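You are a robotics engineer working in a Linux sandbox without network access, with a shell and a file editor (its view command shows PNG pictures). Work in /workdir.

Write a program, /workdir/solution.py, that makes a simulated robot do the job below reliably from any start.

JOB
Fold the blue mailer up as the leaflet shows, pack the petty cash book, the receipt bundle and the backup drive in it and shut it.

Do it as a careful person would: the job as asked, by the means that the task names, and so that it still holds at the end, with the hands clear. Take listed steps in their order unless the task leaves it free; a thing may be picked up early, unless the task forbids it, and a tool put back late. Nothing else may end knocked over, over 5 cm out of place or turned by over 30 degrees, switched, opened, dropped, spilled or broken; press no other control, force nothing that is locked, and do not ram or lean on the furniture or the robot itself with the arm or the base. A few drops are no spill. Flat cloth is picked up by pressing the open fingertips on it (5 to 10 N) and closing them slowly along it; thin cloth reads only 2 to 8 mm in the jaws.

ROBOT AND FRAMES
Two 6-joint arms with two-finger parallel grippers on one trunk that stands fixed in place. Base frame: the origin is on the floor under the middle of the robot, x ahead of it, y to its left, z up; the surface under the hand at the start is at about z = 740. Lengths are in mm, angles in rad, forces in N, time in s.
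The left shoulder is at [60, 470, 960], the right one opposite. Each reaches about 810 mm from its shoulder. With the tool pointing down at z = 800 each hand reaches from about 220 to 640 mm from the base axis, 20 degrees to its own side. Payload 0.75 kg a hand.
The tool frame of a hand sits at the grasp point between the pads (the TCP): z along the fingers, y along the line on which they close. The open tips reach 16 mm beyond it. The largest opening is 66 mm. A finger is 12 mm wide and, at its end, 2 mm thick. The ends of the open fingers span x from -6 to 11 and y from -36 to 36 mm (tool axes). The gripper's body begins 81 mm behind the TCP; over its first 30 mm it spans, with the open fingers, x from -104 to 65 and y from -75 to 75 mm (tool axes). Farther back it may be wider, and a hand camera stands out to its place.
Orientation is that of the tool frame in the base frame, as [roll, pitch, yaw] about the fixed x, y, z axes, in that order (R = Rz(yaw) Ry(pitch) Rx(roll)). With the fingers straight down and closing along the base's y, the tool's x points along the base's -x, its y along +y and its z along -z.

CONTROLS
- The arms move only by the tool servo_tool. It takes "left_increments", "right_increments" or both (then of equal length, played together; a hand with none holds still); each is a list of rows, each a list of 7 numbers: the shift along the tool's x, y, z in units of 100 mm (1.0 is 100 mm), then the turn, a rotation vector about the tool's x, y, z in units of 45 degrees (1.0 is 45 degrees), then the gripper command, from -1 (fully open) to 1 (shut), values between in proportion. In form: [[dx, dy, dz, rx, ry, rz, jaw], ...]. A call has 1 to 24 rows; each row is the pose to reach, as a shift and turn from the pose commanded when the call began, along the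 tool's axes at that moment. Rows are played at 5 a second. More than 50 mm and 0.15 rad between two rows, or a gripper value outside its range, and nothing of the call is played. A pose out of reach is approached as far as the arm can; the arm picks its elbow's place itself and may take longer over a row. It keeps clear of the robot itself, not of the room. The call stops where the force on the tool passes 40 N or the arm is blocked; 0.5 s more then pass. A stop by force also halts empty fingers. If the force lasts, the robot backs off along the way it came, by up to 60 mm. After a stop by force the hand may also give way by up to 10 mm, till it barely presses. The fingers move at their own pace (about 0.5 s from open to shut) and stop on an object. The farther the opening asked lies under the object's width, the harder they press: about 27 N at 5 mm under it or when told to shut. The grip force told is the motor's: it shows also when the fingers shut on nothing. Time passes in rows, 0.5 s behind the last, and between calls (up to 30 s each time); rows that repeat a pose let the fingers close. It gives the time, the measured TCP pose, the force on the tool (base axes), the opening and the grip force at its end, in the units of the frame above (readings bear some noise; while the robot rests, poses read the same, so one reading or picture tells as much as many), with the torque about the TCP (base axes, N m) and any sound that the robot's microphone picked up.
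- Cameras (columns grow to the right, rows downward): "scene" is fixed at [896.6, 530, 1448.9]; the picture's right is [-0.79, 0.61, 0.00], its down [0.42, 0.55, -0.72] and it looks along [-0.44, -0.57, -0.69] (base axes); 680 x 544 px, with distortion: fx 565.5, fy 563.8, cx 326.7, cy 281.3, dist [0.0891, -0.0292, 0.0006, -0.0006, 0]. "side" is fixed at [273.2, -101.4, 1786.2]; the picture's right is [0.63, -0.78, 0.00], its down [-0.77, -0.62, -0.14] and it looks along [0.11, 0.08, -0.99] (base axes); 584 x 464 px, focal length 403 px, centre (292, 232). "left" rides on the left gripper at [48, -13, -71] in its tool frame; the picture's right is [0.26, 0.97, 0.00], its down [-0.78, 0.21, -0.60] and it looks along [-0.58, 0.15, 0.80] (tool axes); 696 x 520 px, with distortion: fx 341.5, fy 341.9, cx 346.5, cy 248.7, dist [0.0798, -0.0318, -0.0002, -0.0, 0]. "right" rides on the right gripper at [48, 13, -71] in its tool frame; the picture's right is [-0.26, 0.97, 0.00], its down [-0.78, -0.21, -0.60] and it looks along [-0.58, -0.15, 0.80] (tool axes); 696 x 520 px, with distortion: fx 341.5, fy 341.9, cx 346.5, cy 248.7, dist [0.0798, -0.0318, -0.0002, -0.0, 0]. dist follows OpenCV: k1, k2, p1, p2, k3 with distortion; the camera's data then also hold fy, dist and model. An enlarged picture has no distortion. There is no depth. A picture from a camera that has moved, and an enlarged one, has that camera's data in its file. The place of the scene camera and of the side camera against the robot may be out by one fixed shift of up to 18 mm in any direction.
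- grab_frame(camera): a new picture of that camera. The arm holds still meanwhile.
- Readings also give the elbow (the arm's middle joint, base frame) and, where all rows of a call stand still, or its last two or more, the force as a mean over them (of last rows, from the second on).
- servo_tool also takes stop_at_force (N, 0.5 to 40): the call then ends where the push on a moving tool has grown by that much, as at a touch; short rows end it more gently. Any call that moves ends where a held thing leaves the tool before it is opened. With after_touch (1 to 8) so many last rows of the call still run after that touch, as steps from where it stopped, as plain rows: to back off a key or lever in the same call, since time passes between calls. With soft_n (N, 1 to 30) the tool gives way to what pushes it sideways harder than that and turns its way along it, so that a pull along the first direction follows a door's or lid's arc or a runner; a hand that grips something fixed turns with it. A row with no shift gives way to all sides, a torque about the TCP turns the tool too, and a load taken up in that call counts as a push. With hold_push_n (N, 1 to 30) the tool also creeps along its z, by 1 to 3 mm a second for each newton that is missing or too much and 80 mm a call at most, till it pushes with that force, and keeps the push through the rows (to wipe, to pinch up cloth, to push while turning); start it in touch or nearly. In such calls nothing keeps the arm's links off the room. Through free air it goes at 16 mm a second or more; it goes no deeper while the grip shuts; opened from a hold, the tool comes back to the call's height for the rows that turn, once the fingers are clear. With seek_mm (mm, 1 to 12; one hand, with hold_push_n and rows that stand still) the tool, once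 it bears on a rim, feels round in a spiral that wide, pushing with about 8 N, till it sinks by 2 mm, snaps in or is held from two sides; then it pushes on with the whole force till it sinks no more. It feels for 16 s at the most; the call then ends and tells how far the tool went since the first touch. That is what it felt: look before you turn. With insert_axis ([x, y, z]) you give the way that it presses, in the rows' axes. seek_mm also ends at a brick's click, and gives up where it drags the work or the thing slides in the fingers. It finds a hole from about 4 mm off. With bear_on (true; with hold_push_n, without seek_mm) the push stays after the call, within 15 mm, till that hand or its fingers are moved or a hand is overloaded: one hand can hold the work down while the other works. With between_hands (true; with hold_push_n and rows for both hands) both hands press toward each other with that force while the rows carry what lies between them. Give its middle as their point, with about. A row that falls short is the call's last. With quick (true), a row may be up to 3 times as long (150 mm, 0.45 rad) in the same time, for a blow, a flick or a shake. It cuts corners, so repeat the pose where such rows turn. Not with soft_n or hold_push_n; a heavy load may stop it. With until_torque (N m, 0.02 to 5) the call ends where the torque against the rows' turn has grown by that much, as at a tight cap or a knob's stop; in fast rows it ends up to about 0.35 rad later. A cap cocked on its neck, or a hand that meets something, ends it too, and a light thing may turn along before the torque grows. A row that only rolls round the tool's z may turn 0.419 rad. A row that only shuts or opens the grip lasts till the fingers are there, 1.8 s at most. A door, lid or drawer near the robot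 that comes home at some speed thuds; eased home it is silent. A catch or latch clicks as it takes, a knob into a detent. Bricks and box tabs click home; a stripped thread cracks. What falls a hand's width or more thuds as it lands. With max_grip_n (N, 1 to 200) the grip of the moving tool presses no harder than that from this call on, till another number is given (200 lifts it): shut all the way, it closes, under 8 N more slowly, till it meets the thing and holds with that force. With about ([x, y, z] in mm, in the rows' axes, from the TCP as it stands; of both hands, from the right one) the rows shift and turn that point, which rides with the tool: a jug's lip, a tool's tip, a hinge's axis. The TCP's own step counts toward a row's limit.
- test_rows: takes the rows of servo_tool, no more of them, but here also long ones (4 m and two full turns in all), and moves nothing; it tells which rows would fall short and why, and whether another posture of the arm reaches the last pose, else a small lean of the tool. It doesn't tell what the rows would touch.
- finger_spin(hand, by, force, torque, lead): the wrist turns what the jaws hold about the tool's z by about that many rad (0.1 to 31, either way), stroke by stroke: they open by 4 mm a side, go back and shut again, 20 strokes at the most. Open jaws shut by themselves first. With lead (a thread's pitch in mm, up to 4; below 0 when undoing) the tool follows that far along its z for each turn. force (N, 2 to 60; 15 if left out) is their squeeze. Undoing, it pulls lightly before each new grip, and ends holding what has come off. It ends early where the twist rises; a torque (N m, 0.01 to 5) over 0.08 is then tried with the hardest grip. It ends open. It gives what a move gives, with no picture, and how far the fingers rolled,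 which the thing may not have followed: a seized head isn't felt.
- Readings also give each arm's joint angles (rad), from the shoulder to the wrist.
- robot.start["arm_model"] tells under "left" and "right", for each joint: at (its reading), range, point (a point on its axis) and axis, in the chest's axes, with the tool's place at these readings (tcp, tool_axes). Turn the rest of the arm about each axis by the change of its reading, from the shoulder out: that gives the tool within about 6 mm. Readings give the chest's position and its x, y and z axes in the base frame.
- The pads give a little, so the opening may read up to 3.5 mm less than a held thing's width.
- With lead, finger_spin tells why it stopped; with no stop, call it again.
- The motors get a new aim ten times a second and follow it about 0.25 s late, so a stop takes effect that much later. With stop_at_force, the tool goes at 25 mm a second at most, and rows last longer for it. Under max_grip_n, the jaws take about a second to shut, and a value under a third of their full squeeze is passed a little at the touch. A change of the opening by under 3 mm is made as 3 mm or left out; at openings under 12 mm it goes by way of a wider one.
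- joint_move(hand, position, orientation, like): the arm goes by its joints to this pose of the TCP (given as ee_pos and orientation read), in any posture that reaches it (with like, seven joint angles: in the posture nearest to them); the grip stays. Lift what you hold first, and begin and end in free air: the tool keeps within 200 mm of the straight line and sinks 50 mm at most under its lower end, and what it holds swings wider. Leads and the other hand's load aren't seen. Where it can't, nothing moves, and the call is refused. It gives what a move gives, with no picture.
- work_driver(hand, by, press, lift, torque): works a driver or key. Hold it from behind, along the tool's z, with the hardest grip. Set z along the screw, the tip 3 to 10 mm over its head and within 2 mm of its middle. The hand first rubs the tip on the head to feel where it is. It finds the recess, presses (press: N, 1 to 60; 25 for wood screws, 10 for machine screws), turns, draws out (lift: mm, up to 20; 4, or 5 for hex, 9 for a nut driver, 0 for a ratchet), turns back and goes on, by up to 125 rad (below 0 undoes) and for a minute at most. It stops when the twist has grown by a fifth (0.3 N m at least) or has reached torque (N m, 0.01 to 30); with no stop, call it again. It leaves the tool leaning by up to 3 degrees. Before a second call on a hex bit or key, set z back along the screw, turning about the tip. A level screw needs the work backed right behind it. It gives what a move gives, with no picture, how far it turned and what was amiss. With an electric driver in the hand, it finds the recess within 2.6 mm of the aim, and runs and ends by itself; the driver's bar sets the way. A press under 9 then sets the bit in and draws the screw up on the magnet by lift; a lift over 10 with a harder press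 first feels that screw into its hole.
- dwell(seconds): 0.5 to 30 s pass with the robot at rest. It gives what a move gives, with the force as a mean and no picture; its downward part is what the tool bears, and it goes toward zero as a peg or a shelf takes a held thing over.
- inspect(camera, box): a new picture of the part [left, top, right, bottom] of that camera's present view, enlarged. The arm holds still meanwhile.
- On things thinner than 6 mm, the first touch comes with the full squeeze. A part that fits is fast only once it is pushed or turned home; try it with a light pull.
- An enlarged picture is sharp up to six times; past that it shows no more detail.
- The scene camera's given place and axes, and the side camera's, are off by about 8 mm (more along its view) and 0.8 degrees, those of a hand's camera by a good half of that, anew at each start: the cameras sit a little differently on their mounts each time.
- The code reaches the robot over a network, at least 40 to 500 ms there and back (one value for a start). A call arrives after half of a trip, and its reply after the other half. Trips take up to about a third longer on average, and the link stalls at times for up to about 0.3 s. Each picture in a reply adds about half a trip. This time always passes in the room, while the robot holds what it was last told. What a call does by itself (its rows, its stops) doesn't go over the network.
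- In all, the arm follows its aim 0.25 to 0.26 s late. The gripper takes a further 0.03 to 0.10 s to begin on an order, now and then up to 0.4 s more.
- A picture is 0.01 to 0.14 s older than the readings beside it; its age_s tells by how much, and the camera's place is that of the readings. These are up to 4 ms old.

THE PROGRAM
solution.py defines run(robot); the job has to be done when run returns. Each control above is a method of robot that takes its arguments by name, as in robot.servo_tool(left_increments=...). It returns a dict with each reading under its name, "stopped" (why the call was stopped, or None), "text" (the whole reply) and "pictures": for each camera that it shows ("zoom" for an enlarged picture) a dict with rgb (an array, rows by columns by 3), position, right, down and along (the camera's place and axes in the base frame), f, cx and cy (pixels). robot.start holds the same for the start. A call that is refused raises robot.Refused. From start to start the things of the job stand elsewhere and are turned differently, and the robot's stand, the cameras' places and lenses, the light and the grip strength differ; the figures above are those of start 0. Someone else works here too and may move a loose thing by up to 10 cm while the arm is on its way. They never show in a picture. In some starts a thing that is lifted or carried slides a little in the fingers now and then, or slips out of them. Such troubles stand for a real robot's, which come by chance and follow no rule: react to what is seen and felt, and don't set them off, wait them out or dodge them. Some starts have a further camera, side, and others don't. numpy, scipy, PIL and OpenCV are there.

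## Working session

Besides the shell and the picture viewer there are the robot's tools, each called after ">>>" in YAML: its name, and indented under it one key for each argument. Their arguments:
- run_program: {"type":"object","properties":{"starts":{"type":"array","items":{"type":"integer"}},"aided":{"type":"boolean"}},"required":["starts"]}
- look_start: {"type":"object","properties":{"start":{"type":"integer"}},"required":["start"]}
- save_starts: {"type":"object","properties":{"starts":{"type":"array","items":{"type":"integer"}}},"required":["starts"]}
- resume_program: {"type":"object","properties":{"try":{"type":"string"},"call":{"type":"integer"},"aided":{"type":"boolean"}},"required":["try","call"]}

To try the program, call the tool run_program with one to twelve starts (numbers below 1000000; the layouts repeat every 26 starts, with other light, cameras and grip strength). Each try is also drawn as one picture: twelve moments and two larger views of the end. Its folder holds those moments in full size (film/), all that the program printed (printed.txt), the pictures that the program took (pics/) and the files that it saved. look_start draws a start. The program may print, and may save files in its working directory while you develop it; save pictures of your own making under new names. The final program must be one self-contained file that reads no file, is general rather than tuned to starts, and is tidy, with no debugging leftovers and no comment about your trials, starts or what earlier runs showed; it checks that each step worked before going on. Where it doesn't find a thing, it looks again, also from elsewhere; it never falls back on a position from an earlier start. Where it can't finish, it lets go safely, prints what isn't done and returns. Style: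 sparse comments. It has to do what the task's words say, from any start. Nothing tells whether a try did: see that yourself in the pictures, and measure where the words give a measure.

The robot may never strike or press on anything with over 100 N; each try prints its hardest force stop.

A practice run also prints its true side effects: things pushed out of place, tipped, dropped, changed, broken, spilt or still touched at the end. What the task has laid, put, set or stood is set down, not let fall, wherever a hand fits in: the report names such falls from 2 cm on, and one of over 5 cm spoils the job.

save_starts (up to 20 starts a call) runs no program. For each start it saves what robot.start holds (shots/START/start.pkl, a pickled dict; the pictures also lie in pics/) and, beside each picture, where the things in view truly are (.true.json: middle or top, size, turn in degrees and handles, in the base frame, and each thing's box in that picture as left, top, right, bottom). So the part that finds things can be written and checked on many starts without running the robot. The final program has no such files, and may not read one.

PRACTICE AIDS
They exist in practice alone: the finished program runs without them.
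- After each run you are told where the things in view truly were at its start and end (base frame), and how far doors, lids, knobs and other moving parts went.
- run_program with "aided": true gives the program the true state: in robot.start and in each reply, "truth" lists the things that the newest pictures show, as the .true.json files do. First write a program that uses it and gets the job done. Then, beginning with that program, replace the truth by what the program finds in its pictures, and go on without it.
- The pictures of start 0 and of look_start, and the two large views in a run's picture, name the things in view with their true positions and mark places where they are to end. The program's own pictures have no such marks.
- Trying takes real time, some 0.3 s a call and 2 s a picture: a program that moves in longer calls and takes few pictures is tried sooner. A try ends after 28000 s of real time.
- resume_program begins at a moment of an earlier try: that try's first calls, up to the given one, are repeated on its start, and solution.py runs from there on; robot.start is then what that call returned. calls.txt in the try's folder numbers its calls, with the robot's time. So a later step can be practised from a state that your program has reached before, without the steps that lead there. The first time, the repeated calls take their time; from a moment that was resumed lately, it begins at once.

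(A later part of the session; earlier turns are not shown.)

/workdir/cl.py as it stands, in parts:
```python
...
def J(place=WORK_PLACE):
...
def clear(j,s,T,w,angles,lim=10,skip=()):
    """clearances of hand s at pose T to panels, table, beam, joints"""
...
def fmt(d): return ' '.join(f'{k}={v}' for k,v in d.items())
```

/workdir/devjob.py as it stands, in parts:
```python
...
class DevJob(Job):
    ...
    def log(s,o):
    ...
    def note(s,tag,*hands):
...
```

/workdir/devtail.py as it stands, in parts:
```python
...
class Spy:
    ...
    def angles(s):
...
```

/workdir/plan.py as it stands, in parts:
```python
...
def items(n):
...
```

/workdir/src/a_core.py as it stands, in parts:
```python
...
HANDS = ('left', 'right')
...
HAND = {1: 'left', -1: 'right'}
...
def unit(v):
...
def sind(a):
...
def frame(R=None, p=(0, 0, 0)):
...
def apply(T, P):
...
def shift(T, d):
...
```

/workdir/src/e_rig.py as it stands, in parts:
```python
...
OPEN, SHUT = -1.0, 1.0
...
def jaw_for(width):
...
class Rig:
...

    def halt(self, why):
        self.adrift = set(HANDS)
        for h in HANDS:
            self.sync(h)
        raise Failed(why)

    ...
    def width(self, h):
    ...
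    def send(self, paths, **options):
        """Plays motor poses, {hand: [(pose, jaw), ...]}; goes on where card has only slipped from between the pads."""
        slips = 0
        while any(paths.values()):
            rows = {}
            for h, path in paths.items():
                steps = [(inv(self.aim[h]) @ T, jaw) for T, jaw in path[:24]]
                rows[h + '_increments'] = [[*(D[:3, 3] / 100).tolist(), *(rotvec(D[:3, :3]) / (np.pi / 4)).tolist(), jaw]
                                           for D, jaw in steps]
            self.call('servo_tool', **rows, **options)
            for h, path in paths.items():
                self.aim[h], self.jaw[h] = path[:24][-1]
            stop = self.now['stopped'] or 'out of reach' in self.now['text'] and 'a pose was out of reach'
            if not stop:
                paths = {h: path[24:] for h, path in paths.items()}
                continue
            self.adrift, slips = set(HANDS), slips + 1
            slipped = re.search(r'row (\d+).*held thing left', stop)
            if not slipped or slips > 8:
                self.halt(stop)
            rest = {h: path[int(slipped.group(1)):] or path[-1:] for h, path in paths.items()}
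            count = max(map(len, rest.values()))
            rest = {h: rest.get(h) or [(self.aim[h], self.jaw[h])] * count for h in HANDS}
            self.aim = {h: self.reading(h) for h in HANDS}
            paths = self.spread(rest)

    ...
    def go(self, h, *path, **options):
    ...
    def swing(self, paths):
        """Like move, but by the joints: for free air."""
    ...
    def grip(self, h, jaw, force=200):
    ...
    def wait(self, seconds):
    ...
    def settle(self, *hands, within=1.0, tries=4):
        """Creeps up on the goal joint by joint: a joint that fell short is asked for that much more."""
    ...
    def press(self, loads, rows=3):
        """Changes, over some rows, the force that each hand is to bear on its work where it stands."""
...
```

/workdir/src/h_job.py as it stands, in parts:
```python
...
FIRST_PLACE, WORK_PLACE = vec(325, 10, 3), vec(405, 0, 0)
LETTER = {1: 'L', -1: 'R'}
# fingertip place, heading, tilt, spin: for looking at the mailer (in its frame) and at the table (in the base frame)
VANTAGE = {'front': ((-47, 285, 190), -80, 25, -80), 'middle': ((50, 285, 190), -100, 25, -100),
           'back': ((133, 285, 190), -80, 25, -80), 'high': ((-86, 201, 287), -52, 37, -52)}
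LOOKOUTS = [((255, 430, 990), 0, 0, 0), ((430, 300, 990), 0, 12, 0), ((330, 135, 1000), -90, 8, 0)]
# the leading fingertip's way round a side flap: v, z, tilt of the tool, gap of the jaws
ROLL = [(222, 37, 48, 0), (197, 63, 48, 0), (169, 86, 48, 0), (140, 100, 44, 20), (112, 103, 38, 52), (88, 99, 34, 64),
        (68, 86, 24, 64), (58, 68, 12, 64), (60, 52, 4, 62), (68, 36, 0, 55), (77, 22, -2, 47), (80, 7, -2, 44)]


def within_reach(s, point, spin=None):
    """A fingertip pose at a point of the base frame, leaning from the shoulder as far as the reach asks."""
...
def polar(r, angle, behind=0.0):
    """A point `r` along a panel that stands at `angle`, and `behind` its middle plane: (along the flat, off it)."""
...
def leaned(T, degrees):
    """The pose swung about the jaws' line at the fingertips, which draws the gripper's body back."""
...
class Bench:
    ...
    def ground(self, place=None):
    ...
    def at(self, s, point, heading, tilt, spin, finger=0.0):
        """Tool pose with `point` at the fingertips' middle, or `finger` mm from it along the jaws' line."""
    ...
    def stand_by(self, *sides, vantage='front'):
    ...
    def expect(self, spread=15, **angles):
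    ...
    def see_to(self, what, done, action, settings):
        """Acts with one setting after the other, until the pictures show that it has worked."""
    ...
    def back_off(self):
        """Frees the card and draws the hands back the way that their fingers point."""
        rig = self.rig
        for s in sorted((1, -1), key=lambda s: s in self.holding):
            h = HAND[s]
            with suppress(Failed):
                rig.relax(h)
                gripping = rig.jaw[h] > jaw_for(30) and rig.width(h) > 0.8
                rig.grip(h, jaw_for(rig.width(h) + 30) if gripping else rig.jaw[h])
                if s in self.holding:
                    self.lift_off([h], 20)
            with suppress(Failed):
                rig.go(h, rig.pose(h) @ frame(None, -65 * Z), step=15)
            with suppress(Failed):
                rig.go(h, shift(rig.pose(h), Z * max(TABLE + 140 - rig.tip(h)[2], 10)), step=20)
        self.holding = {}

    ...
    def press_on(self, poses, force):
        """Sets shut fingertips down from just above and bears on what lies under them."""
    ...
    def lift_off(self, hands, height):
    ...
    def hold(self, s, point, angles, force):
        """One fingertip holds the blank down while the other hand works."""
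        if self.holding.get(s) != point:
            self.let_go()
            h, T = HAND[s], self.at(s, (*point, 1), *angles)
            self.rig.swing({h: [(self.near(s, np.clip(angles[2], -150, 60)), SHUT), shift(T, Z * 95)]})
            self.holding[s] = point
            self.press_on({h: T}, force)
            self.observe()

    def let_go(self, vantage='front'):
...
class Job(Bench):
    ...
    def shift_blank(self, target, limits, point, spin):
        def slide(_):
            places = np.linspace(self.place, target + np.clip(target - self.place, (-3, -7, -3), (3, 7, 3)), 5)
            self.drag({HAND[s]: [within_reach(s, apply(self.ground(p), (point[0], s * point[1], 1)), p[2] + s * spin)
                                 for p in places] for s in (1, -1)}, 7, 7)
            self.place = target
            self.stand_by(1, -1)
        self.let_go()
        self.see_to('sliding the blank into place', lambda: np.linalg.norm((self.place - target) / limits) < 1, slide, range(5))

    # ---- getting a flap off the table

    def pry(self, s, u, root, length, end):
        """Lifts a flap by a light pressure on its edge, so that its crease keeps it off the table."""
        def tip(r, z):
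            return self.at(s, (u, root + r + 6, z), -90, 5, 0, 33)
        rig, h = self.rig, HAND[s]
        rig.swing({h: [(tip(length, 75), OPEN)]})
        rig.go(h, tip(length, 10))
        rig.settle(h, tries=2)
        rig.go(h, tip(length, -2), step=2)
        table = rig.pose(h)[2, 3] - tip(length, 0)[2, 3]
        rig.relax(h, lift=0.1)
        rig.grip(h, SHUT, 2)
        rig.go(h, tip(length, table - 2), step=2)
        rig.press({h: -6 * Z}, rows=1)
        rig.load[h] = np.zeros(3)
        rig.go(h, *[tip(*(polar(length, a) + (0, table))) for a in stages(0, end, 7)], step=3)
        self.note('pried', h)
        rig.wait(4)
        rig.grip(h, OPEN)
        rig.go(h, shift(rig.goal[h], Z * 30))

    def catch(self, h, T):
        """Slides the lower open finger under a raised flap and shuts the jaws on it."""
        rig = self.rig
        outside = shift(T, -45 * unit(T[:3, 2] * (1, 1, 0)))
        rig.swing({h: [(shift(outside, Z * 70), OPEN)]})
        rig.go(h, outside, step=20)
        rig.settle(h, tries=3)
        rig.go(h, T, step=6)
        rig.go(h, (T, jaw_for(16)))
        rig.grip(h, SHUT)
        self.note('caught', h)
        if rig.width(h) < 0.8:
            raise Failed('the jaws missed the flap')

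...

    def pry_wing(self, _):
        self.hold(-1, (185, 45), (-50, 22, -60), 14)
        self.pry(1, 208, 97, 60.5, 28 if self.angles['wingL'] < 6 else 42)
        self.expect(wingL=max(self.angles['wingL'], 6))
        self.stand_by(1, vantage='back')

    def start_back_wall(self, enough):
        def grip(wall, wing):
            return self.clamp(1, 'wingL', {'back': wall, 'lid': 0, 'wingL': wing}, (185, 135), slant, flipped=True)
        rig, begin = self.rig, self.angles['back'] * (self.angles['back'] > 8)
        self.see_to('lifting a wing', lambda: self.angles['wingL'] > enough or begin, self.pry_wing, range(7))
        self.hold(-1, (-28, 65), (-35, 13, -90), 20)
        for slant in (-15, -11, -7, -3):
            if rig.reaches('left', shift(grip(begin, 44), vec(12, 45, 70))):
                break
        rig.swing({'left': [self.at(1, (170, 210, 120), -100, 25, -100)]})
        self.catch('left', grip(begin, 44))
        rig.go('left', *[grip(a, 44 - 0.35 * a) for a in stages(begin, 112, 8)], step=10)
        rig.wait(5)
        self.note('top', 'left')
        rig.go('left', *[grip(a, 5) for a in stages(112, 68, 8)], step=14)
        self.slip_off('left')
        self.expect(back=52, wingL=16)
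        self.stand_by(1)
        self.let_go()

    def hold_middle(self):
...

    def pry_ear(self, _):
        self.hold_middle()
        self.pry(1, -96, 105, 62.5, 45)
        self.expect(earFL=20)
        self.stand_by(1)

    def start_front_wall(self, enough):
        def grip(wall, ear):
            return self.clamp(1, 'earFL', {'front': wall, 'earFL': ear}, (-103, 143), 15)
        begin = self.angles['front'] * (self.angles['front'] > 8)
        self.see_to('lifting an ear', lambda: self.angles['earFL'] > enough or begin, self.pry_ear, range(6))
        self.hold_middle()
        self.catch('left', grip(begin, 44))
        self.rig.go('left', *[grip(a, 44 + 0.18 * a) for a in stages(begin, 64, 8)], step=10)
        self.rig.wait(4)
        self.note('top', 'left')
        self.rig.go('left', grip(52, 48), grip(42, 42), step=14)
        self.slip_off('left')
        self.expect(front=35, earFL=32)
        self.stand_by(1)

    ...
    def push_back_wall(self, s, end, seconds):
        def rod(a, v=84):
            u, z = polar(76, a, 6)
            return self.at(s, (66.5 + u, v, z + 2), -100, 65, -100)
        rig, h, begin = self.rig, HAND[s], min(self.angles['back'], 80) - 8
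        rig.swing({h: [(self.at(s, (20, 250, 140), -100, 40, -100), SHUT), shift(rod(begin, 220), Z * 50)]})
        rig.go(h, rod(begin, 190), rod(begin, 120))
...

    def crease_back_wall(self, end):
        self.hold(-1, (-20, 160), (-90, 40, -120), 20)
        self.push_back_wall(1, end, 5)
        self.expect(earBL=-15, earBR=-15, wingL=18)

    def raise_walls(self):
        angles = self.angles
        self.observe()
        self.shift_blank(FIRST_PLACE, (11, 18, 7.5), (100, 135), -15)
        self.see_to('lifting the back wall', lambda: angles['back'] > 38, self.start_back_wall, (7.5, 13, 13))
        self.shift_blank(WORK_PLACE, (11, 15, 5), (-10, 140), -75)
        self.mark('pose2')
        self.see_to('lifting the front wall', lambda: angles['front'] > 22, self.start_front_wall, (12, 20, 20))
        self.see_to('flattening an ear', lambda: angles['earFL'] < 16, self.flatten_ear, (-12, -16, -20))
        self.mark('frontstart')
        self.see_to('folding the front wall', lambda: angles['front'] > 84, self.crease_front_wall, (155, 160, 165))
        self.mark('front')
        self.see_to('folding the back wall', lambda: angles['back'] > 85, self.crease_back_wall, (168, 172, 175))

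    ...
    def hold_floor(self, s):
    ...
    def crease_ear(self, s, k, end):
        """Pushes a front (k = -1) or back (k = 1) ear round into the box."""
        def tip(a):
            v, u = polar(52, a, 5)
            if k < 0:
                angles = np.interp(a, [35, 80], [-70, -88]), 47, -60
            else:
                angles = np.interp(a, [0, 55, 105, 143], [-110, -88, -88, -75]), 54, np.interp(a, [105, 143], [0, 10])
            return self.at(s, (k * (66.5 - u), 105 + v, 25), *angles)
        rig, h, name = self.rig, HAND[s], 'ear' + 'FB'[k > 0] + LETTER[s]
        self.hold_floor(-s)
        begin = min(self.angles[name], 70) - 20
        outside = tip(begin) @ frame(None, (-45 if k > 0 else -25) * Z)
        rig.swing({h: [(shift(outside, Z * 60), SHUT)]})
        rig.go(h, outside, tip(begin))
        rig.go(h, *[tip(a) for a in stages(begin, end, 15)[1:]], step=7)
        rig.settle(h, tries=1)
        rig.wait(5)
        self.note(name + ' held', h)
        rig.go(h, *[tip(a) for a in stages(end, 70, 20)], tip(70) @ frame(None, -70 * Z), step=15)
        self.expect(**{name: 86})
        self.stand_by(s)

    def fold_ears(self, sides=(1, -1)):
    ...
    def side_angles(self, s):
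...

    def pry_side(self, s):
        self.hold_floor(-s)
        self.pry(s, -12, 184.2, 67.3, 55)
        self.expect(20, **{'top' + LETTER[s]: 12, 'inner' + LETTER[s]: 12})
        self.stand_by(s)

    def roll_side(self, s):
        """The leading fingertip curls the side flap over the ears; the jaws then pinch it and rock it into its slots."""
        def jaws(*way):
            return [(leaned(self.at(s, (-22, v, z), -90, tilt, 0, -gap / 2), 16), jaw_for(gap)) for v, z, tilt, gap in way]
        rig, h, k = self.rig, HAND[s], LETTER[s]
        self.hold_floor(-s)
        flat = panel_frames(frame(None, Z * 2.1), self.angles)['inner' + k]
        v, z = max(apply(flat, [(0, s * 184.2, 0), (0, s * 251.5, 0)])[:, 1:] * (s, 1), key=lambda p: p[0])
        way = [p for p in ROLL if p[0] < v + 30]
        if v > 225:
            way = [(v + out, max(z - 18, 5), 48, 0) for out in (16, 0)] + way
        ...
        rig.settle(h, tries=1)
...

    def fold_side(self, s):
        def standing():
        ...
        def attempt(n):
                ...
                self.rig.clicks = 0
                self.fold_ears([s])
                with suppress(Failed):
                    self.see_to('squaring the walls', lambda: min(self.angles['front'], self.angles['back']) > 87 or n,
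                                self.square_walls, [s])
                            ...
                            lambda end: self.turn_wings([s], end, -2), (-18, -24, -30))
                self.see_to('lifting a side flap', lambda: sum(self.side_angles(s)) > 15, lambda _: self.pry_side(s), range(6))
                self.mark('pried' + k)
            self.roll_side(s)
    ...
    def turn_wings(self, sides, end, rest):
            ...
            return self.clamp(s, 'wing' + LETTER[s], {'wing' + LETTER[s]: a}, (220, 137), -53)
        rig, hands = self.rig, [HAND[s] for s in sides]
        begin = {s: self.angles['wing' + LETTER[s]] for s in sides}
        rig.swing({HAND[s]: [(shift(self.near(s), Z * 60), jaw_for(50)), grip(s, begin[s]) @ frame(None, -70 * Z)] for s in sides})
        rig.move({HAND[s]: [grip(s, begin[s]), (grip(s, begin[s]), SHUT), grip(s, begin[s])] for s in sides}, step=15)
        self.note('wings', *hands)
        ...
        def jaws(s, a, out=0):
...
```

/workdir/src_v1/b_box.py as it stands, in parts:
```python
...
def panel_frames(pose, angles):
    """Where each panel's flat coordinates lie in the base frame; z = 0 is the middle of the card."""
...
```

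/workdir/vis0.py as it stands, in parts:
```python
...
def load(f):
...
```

```bash
cd /workdir; cp -r src src_v2; cat > ed1.py <<'E'
import re
p='src/h_job.py'; t=open(p).read()
def rep(a,b,n=1):
    global t
    assert t.count(a)==n,(a,t.count(a)); t=t.replace(a,b)
rep('''# the leading fingertip's way round a side flap: v, z, tilt of the tool, gap of the jaws
ROLL = [(222, 37, 48, 0), (197, 63, 48, 0), (169, 86, 48, 0), (140, 100, 44, 20), (112, 103, 38, 52), (88, 99, 34, 64),
        (68, 86, 24, 64), (58, 68, 12, 64), (60, 52, 4, 62), (68, 36, 0, 55), (77, 22, -2, 47), (80, 7, -2, 44)]
''','''# the leading fingertip's ways round a side flap: v, z, tilt of the tool, gap of the jaws
ROLL = [(222, 37, 48, 0), (197, 63, 48, 0), (169, 86, 48, 0), (140, 100, 44, 20), (112, 103, 38, 52), (88, 99, 34, 64),
        (68, 86, 24, 64), (58, 68, 12, 64), (60, 52, 4, 62), (68, 36, 0, 55)]
RAISE_OUTER = [(222, 37, 48, 0), (197, 63, 48, 0), (169, 88, 48, 0), (135, 106, 48, 0), (100, 110, 48, 0), (76, 102, 48, 0)]
BREAK_TOP = [(180, 36, 52, 0), (150, 42, 52, 0), (130, 56, 52, 0), (116, 66, 50, 0), (115, 86, 48, 16), (101, 89, 46, 30),
             (94, 81, 42, 36), (92, 67, 34, 38), (92, 56, 26, 36), (95, 45, 22, 36)]
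GATHER_CURLED = [(138, 78, 55, 58), (112, 86, 48, 58), (87, 88, 42, 56), (62, 80, 28, 52), (62, 62, 13, 47), (64, 48, 4, 46),
                 (69, 35, 0, 46)]
''')
# reseating
rep('''        self.let_go()
        self.see_to('sliding the blank into place', lambda: np.linalg.norm((self.place - target) / limits) < 1, slide, range(5))
''','''        self.see_to('sliding the blank into place', lambda: np.linalg.norm((self.place - target) / limits) < 1, slide, range(5))

    def keep_in_place(self):
        """Slides the mailer back by its flat side flaps where it has wandered."""
        if max(self.angles['outerL'], self.angles['outerR']) < 8:
            self.shift_blank(WORK_PLACE, (16, 24, 8), (-18, 160), -120)
''')
rep('''        def slide(_):
            places''','''        def slide(_):
            self.let_go()
            places''')
# pry
rep('''    def pry(self, s, u, root, length, end):''','''    def pry(self, s, u, root, length, end, squeeze):''')
rep('''-90, 5, 0, 33)
        rig, h = self.rig, HAND[s]
''','''-90, 7, 0, 33)
        rig, h = self.rig, HAND[s]
        inward = -1.15 * s * (squeeze - 2) * self.ground()[:3, 1]
''')
rep('''        rig.press({h: -6 * Z}, rows=1)
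        rig.load[h] = np.zeros(3)
''','''        rig.press({h: inward - 6 * Z}, rows=1)
        if squeeze > 2:
            rig.grip(h, SHUT, squeeze)
        self.note('squeezed', h)
        rig.load[h] = inward
''')
rep('''        rig.grip(h, OPEN)
        rig.go(h, shift(rig.goal[h], Z * 30))
''','''        rig.grip(h, OPEN)
        rig.load[h] = np.zeros(3)
        rig.go(h, shift(rig.goal[h], Z * 30))
''')
rep('''    def catch(self, h, T):
        """Slides the lower open finger under a raised flap and shuts the jaws on it."""
        rig = self.rig
        outside = shift(T, -45 * unit(T[:3, 2] * (1, 1, 0)))
''','''    def catch(self, h, T, angle):
        """Slides the lower open finger under a flap that stands at `angle` and shuts the jaws on it."""
        rig, above = self.rig, shift(T, Z * np.clip(60 * sind(angle) - 10, 0, 6))
        outside = shift(above, -45 * unit(T[:3, 2] * (1, 1, 0)))
''')
rep('''        rig.go(h, T, step=6)
        rig.go(h, (T, jaw_for(16)))''','''        rig.go(h, above, step=6)
        rig.go(h, (above, jaw_for(45)), (T, jaw_for(16)))''')
rep('''    def pry_wing(self, _):
        self.hold(-1, (185, 45), (-50, 22, -60), 14)
        self.pry(1, 208, 97, 60.5, 28 if self.angles['wingL'] < 6 else 42)
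        self.expect(wingL=max(self.angles['wingL'], 6))
''','''    def pry_wing(self, squeeze):
        self.hold(-1, (185, 45), (-50, 22, -60), 22)
        self.pry(1, 208, 97, 60.5, 36 if self.angles['wingL'] < 6 else 44, squeeze)
        self.expect(wingL=max(self.angles['wingL'], 12))
''')
rep('''        self.see_to('lifting a wing', lambda: self.angles['wingL'] > enough or begin, self.pry_wing, range(7))
''','''        if not begin:
            self.shift_blank(FIRST_PLACE, (11, 18, 7.5), (100, 135), -15)
        self.see_to('lifting a wing', lambda: self.angles['wingL'] > enough or begin, self.pry_wing, (5, 3.5, 6.5, 2, 5))
''')
rep("self.catch('left', grip(begin, 44))\n        rig.go('left', *[grip(a, 44 - 0.35","self.catch('left', grip(begin, 44), self.angles['wingL'] + begin)\n        rig.go('left', *[grip(a, 44 - 0.35")
rep("self.catch('left', grip(begin, 44))\n        self.rig.go","self.catch('left', grip(begin, 44), self.angles['earFL'] + begin)\n        self.rig.go")
rep('''    def pry_ear(self, _):
        self.hold_middle()
        self.pry(1, -96, 105, 62.5, 45)''','''    def pry_ear(self, squeeze):
        self.keep_in_place()
        self.hold_middle()
        self.pry(1, -96, 105, 62.5, 45, squeeze)''')
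rep("self.pry_ear, range(6))","self.pry_ear, SQUEEZES)")
rep("LETTER = {1: 'L', -1: 'R'}\n","LETTER = {1: 'L', -1: 'R'}\nSQUEEZES = (2, 3.5, 5, 2, 3.5, 6.5)\n")
rep('''        rig = self.rig
        self.hold_middle()
        begin = min(self.angles['front'], 75)
''','''        rig = self.rig
        self.keep_in_place()
        self.hold_middle()
        rig.press({'right': -13 * Z}, rows=2)  # an ear may lever the floor up on its way over the side flap
        begin = min(self.angles['front'], 75)
''')
rep('''            u, z = polar(76, a, 6)
            return self.at(s, (66.5 + u, v, z + 2), -100, 65, -100)
        rig, h, begin = self.rig, HAND[s], min(self.angles['back'], 80) - 8
''','''            behind, *angles = (np.interp(a, [100, 150], ends) for ends in ((6, 2.5), (-100, -135), (65, 36), (-100, -90)))
            u, z = polar(76, a, behind)
            return self.at(s, (66.5 + u, v, z + 2), *angles)
        rig, h, begin = self.rig, HAND[s], np.interp(self.angles['back'], [0, 55, 70, 80], [-8, 47, 54, 64])
''')
rep('''    def crease_back_wall(self, end):
''','''    def crease_back_wall(self, end):
        self.keep_in_place()
''')
rep("self.expect(earBL=-15, earBR=-15, wingL=18)","self.expect(earBL=-20, earBR=-20, wingL=18)")
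rep('''        self.shift_blank(FIRST_PLACE, (11, 18, 7.5), (100, 135), -15)
        self.see_to('lifting the back wall', lambda: angles['back'] > 38, self.start_back_wall, (7.5, 13, 13))
''','''        self.see_to('lifting the back wall', lambda: angles['back'] > 38, self.start_back_wall, (7.5, 11, 11, 7.5))
''')
rep("self.start_front_wall, (12, 20, 20))","self.start_front_wall, (12, 18, 18, 12))")
rep("self.crease_front_wall, (155, 160, 165))","self.crease_front_wall, (155, 157, 160, 165))")
rep("self.crease_back_wall, (168, 172, 175))","self.crease_back_wall, (156, 160, 164, 168))")
rep("angles = np.interp(a, [35, 80], [-70, -88]), 47, -60","angles = np.interp(a, [-20, 15, 35, 80], [-84, -76, -76, -88]), 47, np.interp(a, [-20, 15], [-45, -60])")
rep('''        self.hold_floor(-s)
        begin = min(self.angles[name], 70) - 20
''','''        self.keep_in_place()
        self.hold_floor(-s)
        begin = min(self.angles[name], 70) - (20 if k > 0 else 26)
''')
rep('''    def pry_side(self, s):
        self.hold_floor(-s)
        self.pry(s, -12, 184.2, 67.3, 55)''','''    def pry_side(self, s, squeeze):
        self.hold_floor(-s)
        self.pry(s, -12, 184.2, 67.3, 55, squeeze)''')
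a=t.index('    def roll_side(self, s):'); b=t.index("    def fold_side(self, s):")
t=t[:a]+'''    def jaws(self, s, *way, shut=False):
        return [(leaned(self.at(s, (-22, v, z), -90, tilt, 0, -gap / 2), 16), SHUT if shut else jaw_for(gap))
                for v, z, tilt, gap in way]

    def begin_way(self, s, way):
        rig, h, (v, z, tilt, gap) = self.rig, HAND[s], way[0]
        rig.swing({h: self.jaws(s, (v + 4 + 45 * (self.side_angles(s)[0] > 25), z + 60, tilt, gap))})
        rig.go(h, *self.jaws(s, way[0]), step=15)
        rig.settle(h, tries=1)
        rig.go(h, *self.jaws(s, *way[1:]), step=6)

    def curl_side(self, s):
        """The leading fingertip raises the side flap and curls it over the ears, until it hangs between the jaws."""
        rig, h, (outer, top, inner) = self.rig, HAND[s], self.side_angles(s)
        if outer > 25 and top + inner > 65:
            return self.begin_way(s, GATHER_CURLED)
        if outer < 35:
            flat = panel_frames(frame(None, Z * 2.1), self.angles)['inner' + LETTER[s]]
            v, z = max(apply(flat, [(0, s * 184.2, 0), (0, s * 251.5, 0)])[:, 1:] * (s, 1), key=lambda p: p[0])
            under = [(v + out, max(z - 18, 5), 48, 0) for out in (16, 0) if v > 225]
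            if self.one_pass(s):
                return self.begin_way(s, under + [p for p in ROLL if p[0] < v + 30])
            self.begin_way(s, under + [p for p in RAISE_OUTER if p[0] < v + 30])
            rig.wait(4)
            self.note('outer held', h)
            rig.go(h, *self.jaws(s, (110, 114, 48, 0), (150, 106, 48, 0), (194, 80, 48, 0), BREAK_TOP[0]), step=15)
            self.note('outer free', h)
            rig.go(h, *self.jaws(s, *BREAK_TOP[1:6]), step=6)
            self.note('ridge', h)
            rig.go(h, *self.jaws(s, *BREAK_TOP[6:]), step=6)
        else:
            self.begin_way(s, BREAK_TOP)
        rig.wait(3.5)
        self.note('top held', h)
        rig.go(h, *self.jaws(s, (77, 53, 16, 46), (64, 54, 8, 60), (60, 52, 4, 62), (68, 36, 0, 55)), step=6)

    def roll_side(self, s):
        """Curls the flap, pinches it and rocks its tabs into their slots; then presses the wall home from above."""
        rig, h = self.rig, HAND[s]
        self.hold_floor(-s)
        self.curl_side(s)
        rig.go(h, *self.jaws(s, (77, 22, -2, 47), (80, 7, -2, 44)), step=6)
        self.note('roll', h)
        rig.go(h, *self.jaws(s, (81, 9, -3, 36), (82, 12, -3, 31), (100, 12, -3, 0), (103, 13, 0, 0), *[(105, 15, 2, 0)] * 2), step=3)
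        self.note('pinched', h)
        for tilt, outward, down in ((-8, 3, 10), (-13, 6, 15), (-14, 12, 22)):
            if rig.clicks < 2:
                rig.press({h: s * outward * self.ground()[:3, 1] - down * Z}, rows=2)
                rig.go(h, *self.jaws(s, *[(100.5, 14 + tilt / 4, tilt, 5.5 - tilt)] * 3, shut=True), step=3)
                self.note('rocked', h)
        rig.load[h] = np.zeros(3)
        rig.go(h, *self.jaws(s, (100, 12, -6, 12), shut=True), step=6)
        rig.go(h, *self.jaws(s, (94, 16, 0, 22), (88, 20, 0, 34), (88, 90, 0, 34), (103, 90, 0, 0)), step=15)
        self.note('let go', h)
        self.press_on({h: leaned(self.at(s, (-5, 103, 73), -90, 0, 0), 25)}, 25)
        self.note('pressed', h)
        self.lift_off([h], 50)
        self.expect(50, **{name + LETTER[s]: 90 for name in ('outer', 'top', 'inner')})
        self.stand_by(s)

'''+t[b:]
rep('''                self.fold_ears([s])
                with suppress(Failed):
                    self.see_to('squaring the walls', lambda: min(self.angles['front'], self.angles['back']) > 87 or n,''','''                self.keep_in_place()
                self.fold_ears([s])
                self.hold_floor(-s)
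                with suppress(Failed):
                    self.see_to('squaring the walls', lambda: min(self.angles['front'], self.angles['back']) > 86 or n,''')
rep("lambda: sum(self.side_angles(s)) > 15, lambda _: self.pry_side(s), range(6))","lambda: sum(self.side_angles(s)) > 15,\n                            lambda squeeze: self.pry_side(s, squeeze), SQUEEZES)")
rep('''        rig, hands = self.rig, [HAND[s] for s in sides]
''','''        rig, hands = self.rig, [HAND[s] for s in sides]
        if any(s in self.holding for s in sides):
            self.let_go()
''')
open(p,'w').write(t)
p='src/e_rig.py'; t=open(p).read()
rep('''    def halt(self, why):
        self.adrift = set(HANDS)
        for h in HANDS:''','''    def halt(self, why, hands=HANDS):
        self.adrift.update(hands)
        for h in hands:''')
rep('''            stop = self.now['stopped'] or 'out of reach' in self.now['text'] and 'a pose was out of reach'
            if not stop:
''','''            stop = self.now['stopped']
            if not stop and 'out of reach' in self.now['text']:
                self.halt('a pose was out of reach', list(paths))
            if not stop:
''')
open(p,'w').write(t)
E
python3 ed1.py; cat dev.py | head -30; python3 - <<'E'
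import pickle,glob
L=pickle.load(open('/workdir/runs/050_start14/log.pkl','rb'))
for i,l in enumerate(L):
    if 'out of reach' in l[2].get('text',''):
        print(i,l[0],[ (k,len(v)) for k,v in l[1].items() if hasattr(v,'__len__')],l[2]['text'][:600]); 
        for m in L[i+1:i+14]:
            if m[0]=='servo_tool': print('   ',[(k,len(v)) for k,v in m[1].items() if hasattr(v,'__len__')],m[2]['left_ee_pos'],m[2]['right_ee_pos'],m[2]['right_force'])
        break
E
```

```text
import glob,json,pickle,os,sys
import numpy as np
for f in sorted(glob.glob('/workdir/src/[a-y]_*.py')): exec(compile(open(f).read(),f,'exec'))
np.set_printoptions(suppress=True,linewidth=200,precision=2)
from mont import mont
POSES={int(k):v for k,v in json.load(open('/workdir/poses.json')).items()}
def pic(f):
    c=json.load(open(f.replace('.png','.json'))); c['rgb']=cv2.imread(f)[...,::-1]; return c
def rundir(n): return glob.glob(f'/workdir/runs/{int(n):03d}_*')[0] if str(n).isdigit() else glob.glob(f'/workdir/runs/*{n}')[0]
def bgr(v): return np.ascontiguousarray(v.rgb[...,::-1].astype(np.uint8))
def drawbox(im,v,pose,ang,sc=1,col=(0,255,255)):
    F=panel_frames(pose,ang)
    for n,p in PANELS.items():
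        o=p[3]; o=np.vstack([np.linspace(a,b,6) for a,b in zip(o,np.roll(o,-1,0))])
        P=apply(F[n],np.c_[o,np.full(len(o),0)])
        if (apply(inv(v.pose),P)[:,2]<10).any(): continue
        px=(v.project(P)+0.5)*sc-0.5
        cv2.polylines(im,[(px*8).astype(np.int32)],True,col,1,cv2.LINE_AA,3)
    return im
def fitcam(v,pose,reaches=(30,20,12,6,3,3)):
    for r in reaches:
        i,f,n=rim_edges(v,pose,r)
        if len(i)<15: return None
        P=apply(pose,RIM[i]+Z*CARD/2); T0=v.pose
        s=least_squares(lambda x:np.r_[np.sum((v.project(P,T0@nudge(x))-f)*n,1),x[:3]*0.02,x[3:]*0.05],np.zeros(6),loss='cauchy',f_scale=max(0.5,r/5))
        v.pose=T0@nudge(s.x)
    return i,s.fun[:-6],s
def loadlog(n):
    L=pickle.load(open(rundir(n)+'/log.pkl','rb'))
    for l in L:
314 servo_tool [('left_increments', 4)] time: 502.6
left_ee_pos: [251.4, 142.0, 791.5]
left_orientation: [-2.991, 0.817, 2.114]
left_force: [-1.9, 3.1, 4.6]
left_moment: [0.22, 0.04, -0.02]
left_gripper_width: 0.0
left_finger_force: 20.3
left_joint angles: [0.925, 0.372, 0.0, 2.525, 2.735, 0.597, -2.873]
left_elbow: [159.1, 339.1, 1218.1]
left hand out of reach, approached as far as the arm can: row 4 (row 4: the arm would meet the robot's body; short by 20.0 mm and 0.0 rad)
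right_ee_pos: [377.1, -59.3, 761.0]
right_orientation: [-2.934, 0.012, 0.078]
right_force: [5.7, 7.3, 19.1]
right_moment: [-0.01, -0.06, 0.04]
right_gripper_wid
    [('left_increments', 1)] [252.0, 140.6, 792.1] [377.0, -59.3, 761.0] [6.2, 6.3, 19.3]
    [('left_increments', 1)] [252.2, 140.3, 792.3] [377.0, -59.3, 761.0] [5.9, 7.2, 19.6]
    [('left_increments', 5)] [236.4, 180.1, 837.5] [377.0, -59.3, 761.0] [7.0, 6.0, 18.3]
    [('left_increments', 3)] [239.7, 180.2, 894.2] [377.0, -59.4, 761.0] [5.4, 7.9, 19.5]
    [('right_increments', 1)] [240.1, 179.8, 894.8] [376.7, -59.5, 761.1] [6.1, 7.0, 8.6]
    [('right_increments', 1)] [240.2, 179.7, 895.1] [376.7, -59.4, 761.2] [5.9, 6.6, 9.7]
    [('right_increments', 1)] [240.3, 179.5, 895.3] [376.6, -59.5, 761.2] [6.3, 6.9, 9.2]
    [('right_increments', 3)] [240.4, 179.4, 895.6] [369.4, -68.2, 761.8] [3.6, 4.2, -4.1]
    [('right_increments', 4)] [240.5, 179.2, 895.9] [362.8, -85.1, 804.9] [3.9, 4.7, -3.8]
    [('right_increments', 4)] [240.7, 179.0, 896.1] [356.8, -90.3, 878.7] [0.4, -1.5, -4.6]
```

```bash
cd /workdir; cat > ed2.py <<'E'
p='src/h_job.py'; t=open(p).read()
def rep(a,b,n=1):
    global t
    assert t.count(a)==n,(a,t.count(a)); t=t.replace(a,b)
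rep('''        rig.load[h] = np.zeros(3)
        rig.go(h, *self.jaws(s, (100, 12, -6, 12), shut=True), step=6)
        rig.go(h, *self.jaws(s, (94, 16, 0, 22), (88, 20''','''        rig.press({h: np.zeros(3)}, rows=2)
        rig.grip(h, jaw_for(rig.width(h) + 16))
        rig.go(h, *self.jaws(s, (88, 20''')
rep('''    def curl_side(self, s):''','''    def one_pass(self, s):
        return False

    def curl_side(self, s):''')
open(p,'w').write(t)
E
python3 ed2.py; python3 - <<'E'
import pickle,glob
for d in sorted(glob.glob('/workdir/runs/050_start*')):
    L=pickle.load(open(d+'/log.pkl','rb')); print(d[-8:],L[0][0],L[0][2].get('left_ee_pos'))
E
time python3 dry.py 0 1,2,3,4 2>&1 | cut -c1-200
```

```text
_start11 start [341.9, 93.4, 1041.0]
_start12 start [281.9, 69.2, 1063.4]
_start14 start [340.8, 94.2, 972.0]
_start16 start [287.5, 37.7, 1051.8]
_start18 start [326.4, 138.3, 1037.9]
_start19 start [308.6, 174.4, 1075.1]
_start26 start [371.8, 191.7, 1009.6]
_start29 start [348.2, 61.4, 973.1]
_start34 start [351.1, 43.6, 994.8]
_start39 start [351.7, 37.5, 1016.9]
_start41 start [329.3, 131.8, 1039.4]
_start43 start [381.6, 170.9, 981.0]
== 1 raising the front and back walls 58 26
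134 catch:303 start_back_wall:337 l.j5=5
136 catch:304 start_back_wall:337 l.j5=8
138 catch:306 start_back_wall:337 l.j5=8
139 catch:307 start_back_wall:337 l.j5=8
140 catch:308 start_back_wall:337 l.j5=8
179 drag:202 slide:260 l.rail-wingL=-12
180 lift_off:196 drag:203 l.rail-wingL=-10
182 lift_off:197 drag:203 l.rail-wingL=-12
279 crease_front_wall:401 see_to:154 HH cam-cam=18
280 crease_front_wall:401 see_to:154 HH cam-cam=16
289 crease_front_wall:405 see_to:154 HH cam-cam=16
323 push_back_wall:418 crease_back_wall:430 l.d405-wingL=0 l.j1=9 l.rail-wingL=-11 l.bridge-wingL=5
325 push_back_wall:418 crease_back_wall:430 l.rail-wingL=-8
336 push_back_wall:423 crease_back_wall:430 l.rail-wingL=-9
== 2 folding the ears in 338 140
361 crease_ear:467 <lambda>:479 l.d405-wingL=0
363 crease_ear:467 <lambda>:479 l.cam-earFL=1
372 crease_ear:471 <lambda>:479 l.cam-earFL=6 l.d405-wingL=2
385 crease_ear:467 <lambda>:479 l.rail-wingL=8
386 crease_ear:467 <lambda>:479 l.bridge-wingL=6 l.neck-wingL=8
424 crease_ear:467 <lambda>:479 r.cam-earFR=1
434 crease_ear:471 <lambda>:479 r.cam-earFR=6
446 crease_ear:467 <lambda>:479 r.d405-wingR=4
447 crease_ear:467 <lambda>:479 r.d405-wingR=-1
457 crease_ear:471 <lambda>:479 r.d405-wingR=2
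== 3 rolling the right side in 460 182
467 push_back_wall:418 square_walls:487 r.d405-wingR=-2 r.rail-wingR=-3 r.bridge-wingR=6
470 push_back_wall:423 square_walls:487 r.rail-wingR=-2 r.d405-wingR=1 r.bridge-wingR=7
517 begin_way:512 curl_side:530 r.rail-TABLE=12
523 begin_way:514 curl_side:530 r.rail-TABLE=12
542 curl_side:537 roll_side:548 r.sing=11
554 roll_side:551 attempt:587 HH rail-rail=14
558 roll_side:556 attempt:587 HH rail-rail=15
559 roll_side:555 attempt:587 HH rail-rail=15
561 roll_side:556 attempt:587 r.rail-front=5 HH rail-rail=8
562 roll_side:555 attempt:587 r.rail-front=5 HH rail-rail=8
563 roll_side:556 attempt:587 r.rail-front=3 HH rail-rail=6
565 roll_side:558 attempt:587 r.rail-front=3 HH rail-rail=6
566 roll_side:559 attempt:587 r.rail-front=3 HH rail-rail=6
== 4 rolling the left side in 579 232
644 begin_way:512 curl_side:530 l.rail-TABLE=12
650 begin_way:514 curl_side:530 l.rail-TABLE=12
669 curl_side:537 roll_side:548 l.sing=11
681 roll_side:551 attempt:587 HH rail-rail=14
685 roll_side:556 attempt:587 HH rail-rail=15
686 roll_side:555 attempt:587 HH rail-rail=15
688 roll_side:556 attempt:587 l.rail-front=4 HH rail-rail=8
689 roll_side:555 attempt:587 l.rail-front=4 HH rail-rail=8
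691 roll_side:556 attempt:587 l.rail-front=2 HH rail-rail=6
692 roll_side:558 attempt:587 l.rail-front=2 HH rail-rail=6
693 roll_side:559 attempt:587 l.rail-front=2 HH rail-rail=6
time 706.2000000000005 286
real	0m10.381s
user	0m10.248s
sys	0m0.103s
```

```bash
cd /workdir; mv src src_new; cp -r src_v2 src; python3 dry.py 0 1,2,3 2>&1 | cut -c1-200; rm -r src; mv src_new src
```

```text
== 1 raising the front and back walls 58 26
133 catch:287 start_back_wall:319 l.j5=5
134 catch:288 start_back_wall:319 l.j5=8
137 catch:290 start_back_wall:319 l.j5=8
137 catch:291 start_back_wall:319 l.j5=8
138 catch:292 start_back_wall:319 l.j5=8
177 drag:196 slide:253 l.rail-wingL=-12
178 lift_off:190 drag:197 l.rail-wingL=-10
180 lift_off:191 drag:197 l.rail-wingL=-12
225 catch:288 start_front_wall:344 l.wrist-BEAM=-4
227 catch:290 start_front_wall:344 l.wrist-BEAM=1
276 crease_front_wall:380 see_to:148 HH cam-cam=18
277 crease_front_wall:380 see_to:148 HH cam-cam=16
286 crease_front_wall:384 see_to:148 HH cam-cam=16
320 push_back_wall:396 crease_back_wall:407 l.d405-wingL=0 l.j1=9 l.rail-wingL=-9 l.bridge-wingL=5
322 push_back_wall:396 crease_back_wall:407 l.rail-earBL=7 l.cam-TABLE=4 l.cam-topL=1
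333 push_back_wall:401 crease_back_wall:407 l.cam-TABLE=12 l.cam-topL=7 l.rail-wingL=-8
== 2 folding the ears in 335 138
353 crease_ear:443 <lambda>:456 l.rail-BEAM=-6
359 crease_ear:444 <lambda>:456 l.d405-wingL=0
360 crease_ear:444 <lambda>:456 l.cam-earFL=1
369 crease_ear:448 <lambda>:456 l.cam-earFL=6 l.d405-wingL=2
382 crease_ear:444 <lambda>:456 l.rail-wingL=7
383 crease_ear:444 <lambda>:456 l.bridge-wingL=6 l.neck-wingL=8
415 crease_ear:443 <lambda>:456 r.rail-BEAM=-6
422 crease_ear:444 <lambda>:456 r.cam-earFR=1
431 crease_ear:448 <lambda>:456 r.cam-earFR=6
443 crease_ear:444 <lambda>:456 r.d405-wingR=4
444 crease_ear:444 <lambda>:456 r.d405-wingR=-1
454 crease_ear:448 <lambda>:456 r.d405-wingR=2
== 3 rolling the right side in 457 180
464 push_back_wall:396 square_walls:464 r.rail-wingR=-3 r.d405-wingR=-1 r.bridge-wingR=6
467 push_back_wall:401 square_walls:464 r.rail-wingR=-2 r.d405-wingR=1 r.bridge-wingR=7
514 roll_side:494 attempt:527 r.rail-TABLE=12
520 roll_side:496 attempt:527 r.rail-TABLE=12
525 roll_side:496 attempt:527 r.sing=14
529 roll_side:498 attempt:527 HH rail-rail=14
534 roll_side:501 attempt:527 HH rail-rail=17
time 547.8499999999998 219
```

```bash
cd /workdir; cat > t5.py <<'E'
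from cl import *
for A in (dict(back=50,front=27,wingL=16,earFL=8),dict(back=50,front=90,wingL=16,earFL=-28,earFR=-28),dict(back=88,front=88,wingL=20,earFL=-28,earFR=-28,earBL=-20,earBR=-20),dict(back=88,front=88,wingL=20,earFL=86,earFR=10,earBL=86,earBR=10,topL=20,innerL=20)):
  print(A)
  for place in [(405,0,0),(380,0,8),(445,10,-8),(380,-25,-8)]:
    j=J(place); o=''
    for pt,sp in (((-18,160),-120),((-15,160),-140)):
      o+=' ||'
      for s in (1,-1):
        T=within_reach(s,apply(j.ground(),(pt[0],s*pt[1],1)),place[2]+s*sp)
        o+=' |'+fmt({k:v for k,v in clear(j,s,T,0,A,12,skip=('outerL','outerR')).items() if 'TABLE' not in k})
    print(place,o)
E
python3 t5.py; time python3 corner.py 2 "(16,24,8)"
```

```text
{'back': 50, 'front': 27, 'wingL': 16, 'earFL': 8}
(405, 0, 0)  || |fA-topL=8 fB-topL=8 |fA-topR=8 fB-topR=8 || |fA-topL=9 fB-topL=9 |fA-topR=9 fB-topR=10
(380, 0, 8)  || |fA-topL=8 fB-topL=8 |fA-topR=8 fB-topR=8 || |fA-topL=9 fB-topL=9 |fA-topR=9 fB-topR=10
(445, 10, -8)  || |fA-topL=8 fB-topL=9 |fA-topR=8 fB-topR=8 || |fA-topL=9 fB-topL=9 |fA-topR=9 fB-topR=9
(380, -25, -8)  || |fA-topL=8 fB-topL=8 |fA-topR=8 fB-topR=8 || |fA-topL=9 fB-topL=9 |fA-topR=9 fB-topR=9
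{'back': 50, 'front': 90, 'wingL': 16, 'earFL': -28, 'earFR': -28}
(405, 0, 0)  || |fA-topL=8 fB-topL=8 |fA-topR=8 fB-topR=8 || |fA-topL=9 fB-topL=9 |fA-topR=9 fB-topR=10
(380, 0, 8)  || |fA-topL=8 fB-topL=8 |fA-topR=8 fB-topR=8 || |fA-topL=9 fB-topL=9 |fA-topR=9 fB-topR=10
(445, 10, -8)  || |fA-topL=8 fB-topL=9 |fA-topR=8 fB-topR=8 || |fA-topL=9 fB-topL=9 |fA-topR=9 fB-topR=9
(380, -25, -8)  || |fA-topL=8 fB-topL=8 |fA-topR=8 fB-topR=8 || |fA-topL=9 fB-topL=9 |fA-topR=9 fB-topR=9
{'back': 88, 'front': 88, 'wingL': 20, 'earFL': -28, 'earFR': -28, 'earBL': -20, 'earBR': -20}
(405, 0, 0)  || |fA-topL=8 fB-topL=8 rail-wingL=0 |fA-topR=8 fB-topR=8 || |fA-topL=9 fB-topL=9 rail-wingL=10 wrist-wingL=11 |fA-topR=9 fB-topR=10
(380, 0, 8)  || |fA-topL=8 fB-topL=8 rail-wingL=0 |fA-topR=8 fB-topR=8 || |fA-topL=9 fB-topL=9 rail-wingL=8 |fA-topR=9 fB-topR=10
(445, 10, -8)  || |fA-topL=8 fB-topL=9 rail-wingL=1 |fA-topR=8 fB-topR=8 || |fA-topL=9 fB-topL=9 rail-wingL=11 |fA-topR=9 fB-topR=9
(380, -25, -8)  || |fA-topL=8 fB-topL=8 rail-wingL=1 |fA-topR=8 fB-topR=8 || |fA-topL=9 fB-topL=9 rail-wingL=11 wrist-wingL=11 |fA-topR=9 fB-topR=9
{'back': 88, 'front': 88, 'wingL': 20, 'earFL': 86, 'earFR': 10, 'earBL': 86, 'earBR': 10, 'topL': 20, 'innerL': 20}
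(405, 0, 0)  || |fA-topL=8 fB-topL=8 rail-wingL=0 |fA-earFR=0 fA-topR=8 fB-topR=8 || |fA-earFL=11 fA-topL=9 fB-topL=9 rail-wingL=10 wrist-wingL=11 |fA-earFR=-1 fA-topR=9 fB-topR=10
(380, 0, 8)  || |fA-topL=8 fB-topL=8 rail-wingL=0 |fA-earFR=-1 fA-topR=8 fB-topR=8 || |fA-earFL=11 fA-topL=9 fB-topL=9 rail-wingL=8 |fA-earFR=-2 fA-topR=9 fB-topR=10
(445, 10, -8)  || |fA-earFL=11 fA-topL=8 fB-topL=9 rail-wingL=1 |fA-earFR=0 fA-topR=8 fB-topR=8 || |fA-earFL=11 fA-topL=9 fB-topL=9 rail-wingL=11 |fA-earFR=0 fA-topR=9 fB-topR=9
(380, -25, -8)  || |fA-earFL=12 fA-topL=8 fB-topL=8 rail-wingL=1 |fA-earFR=0 fA-topR=8 fB-topR=8 || |fA-earFL=11 fA-topL=9 fB-topL=9 rail-wingL=11 wrist-wingL=11 |fA-earFR=0 fA-topR=9 fB-topR=9
('press_on:191 hold:212', 'rj5') nominal None worst 4.0 (-0.6, -0.6, -0.6)
('push_back_wall:417 crease_back_wall:430', 'lj1') nominal None worst 0.1 (np.int64(0), np.int64(0), np.int64(-1))
('push_back_wall:418 crease_back_wall:430', 'lj1') nominal None worst -2.5 (np.int64(0), np.int64(0), np.int64(-1))
('lift_off:197 let_go:217', 'rj5') nominal None worst 5.1 (-0.6, -0.6, -0.6)
('crease_ear:466 <lambda>:479', 'lj1') nominal None worst -2.0 (np.int64(0), np.int64(0), np.int64(-1))
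('crease_ear:467 <lambda>:479', 'lj1') nominal None worst 0.1 (np.int64(0), np.int64(0), np.int64(-1))
('crease_ear:466 <lambda>:479', 'rj1') nominal None worst -2.0 (np.int64(0), np.int64(0), np.int64(1))
('crease_ear:467 <lambda>:479', 'rj1') nominal None worst 0.1 (np.int64(0), np.int64(0), np.int64(1))
('put_in:634 <lambda>:663', 'lj1') nominal None worst 5.6 (np.int64(0), np.int64(-1), np.int64(0))
('put_in:636 <lambda>:663', 'lj1') nominal None worst 4.2 (np.int64(0), np.int64(-1), np.int64(0))
('put_in:647 <lambda>:663', 'lj1') nominal None worst 5.8 (np.int64(0), np.int64(-1), np.int64(0))
('push_back_wall:418 square_walls:487', 'rj1') nominal None worst 5.7 (np.int64(0), np.int64(0), np.int64(1))
('catch:304 start_front_wall:363', 'lj3') nominal None worst 5.3 (np.int64(0), np.int64(0), np.int64(1))
('catch:306 start_front_wall:363', 'lj3') nominal None worst 5.0 (np.int64(0), np.int64(0), np.int64(1))
('catch:307 start_front_wall:363', 'lj3') nominal None worst 4.7 (np.int64(0), np.int64(0), np.int64(1))
('start_front_wall:364 see_to:154', 'lj3') nominal None worst 4.7 (np.int64(0), np.int64(0), np.int64(1))
('crease_ear:465 <lambda>:479', 'rj1') nominal None worst 5.2 (np.int64(0), np.int64(0), np.int64(1))
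('curl_side:537 roll_side:548', 'lj3') nominal None worst -2.0 (np.int64(0), np.int64(0), np.int64(1))
('crease_ear:465 <lambda>:479', 'lj1') nominal None worst 5.2 (np.int64(0), np.int64(0), np.int64(-1))
('curl_side:537 roll_side:548', 'rj3') nominal None worst -2.0 (np.int64(0), np.int64(0), np.int64(-1))
real	0m26.288s
user	0m26.130s
sys	0m0.140s
```

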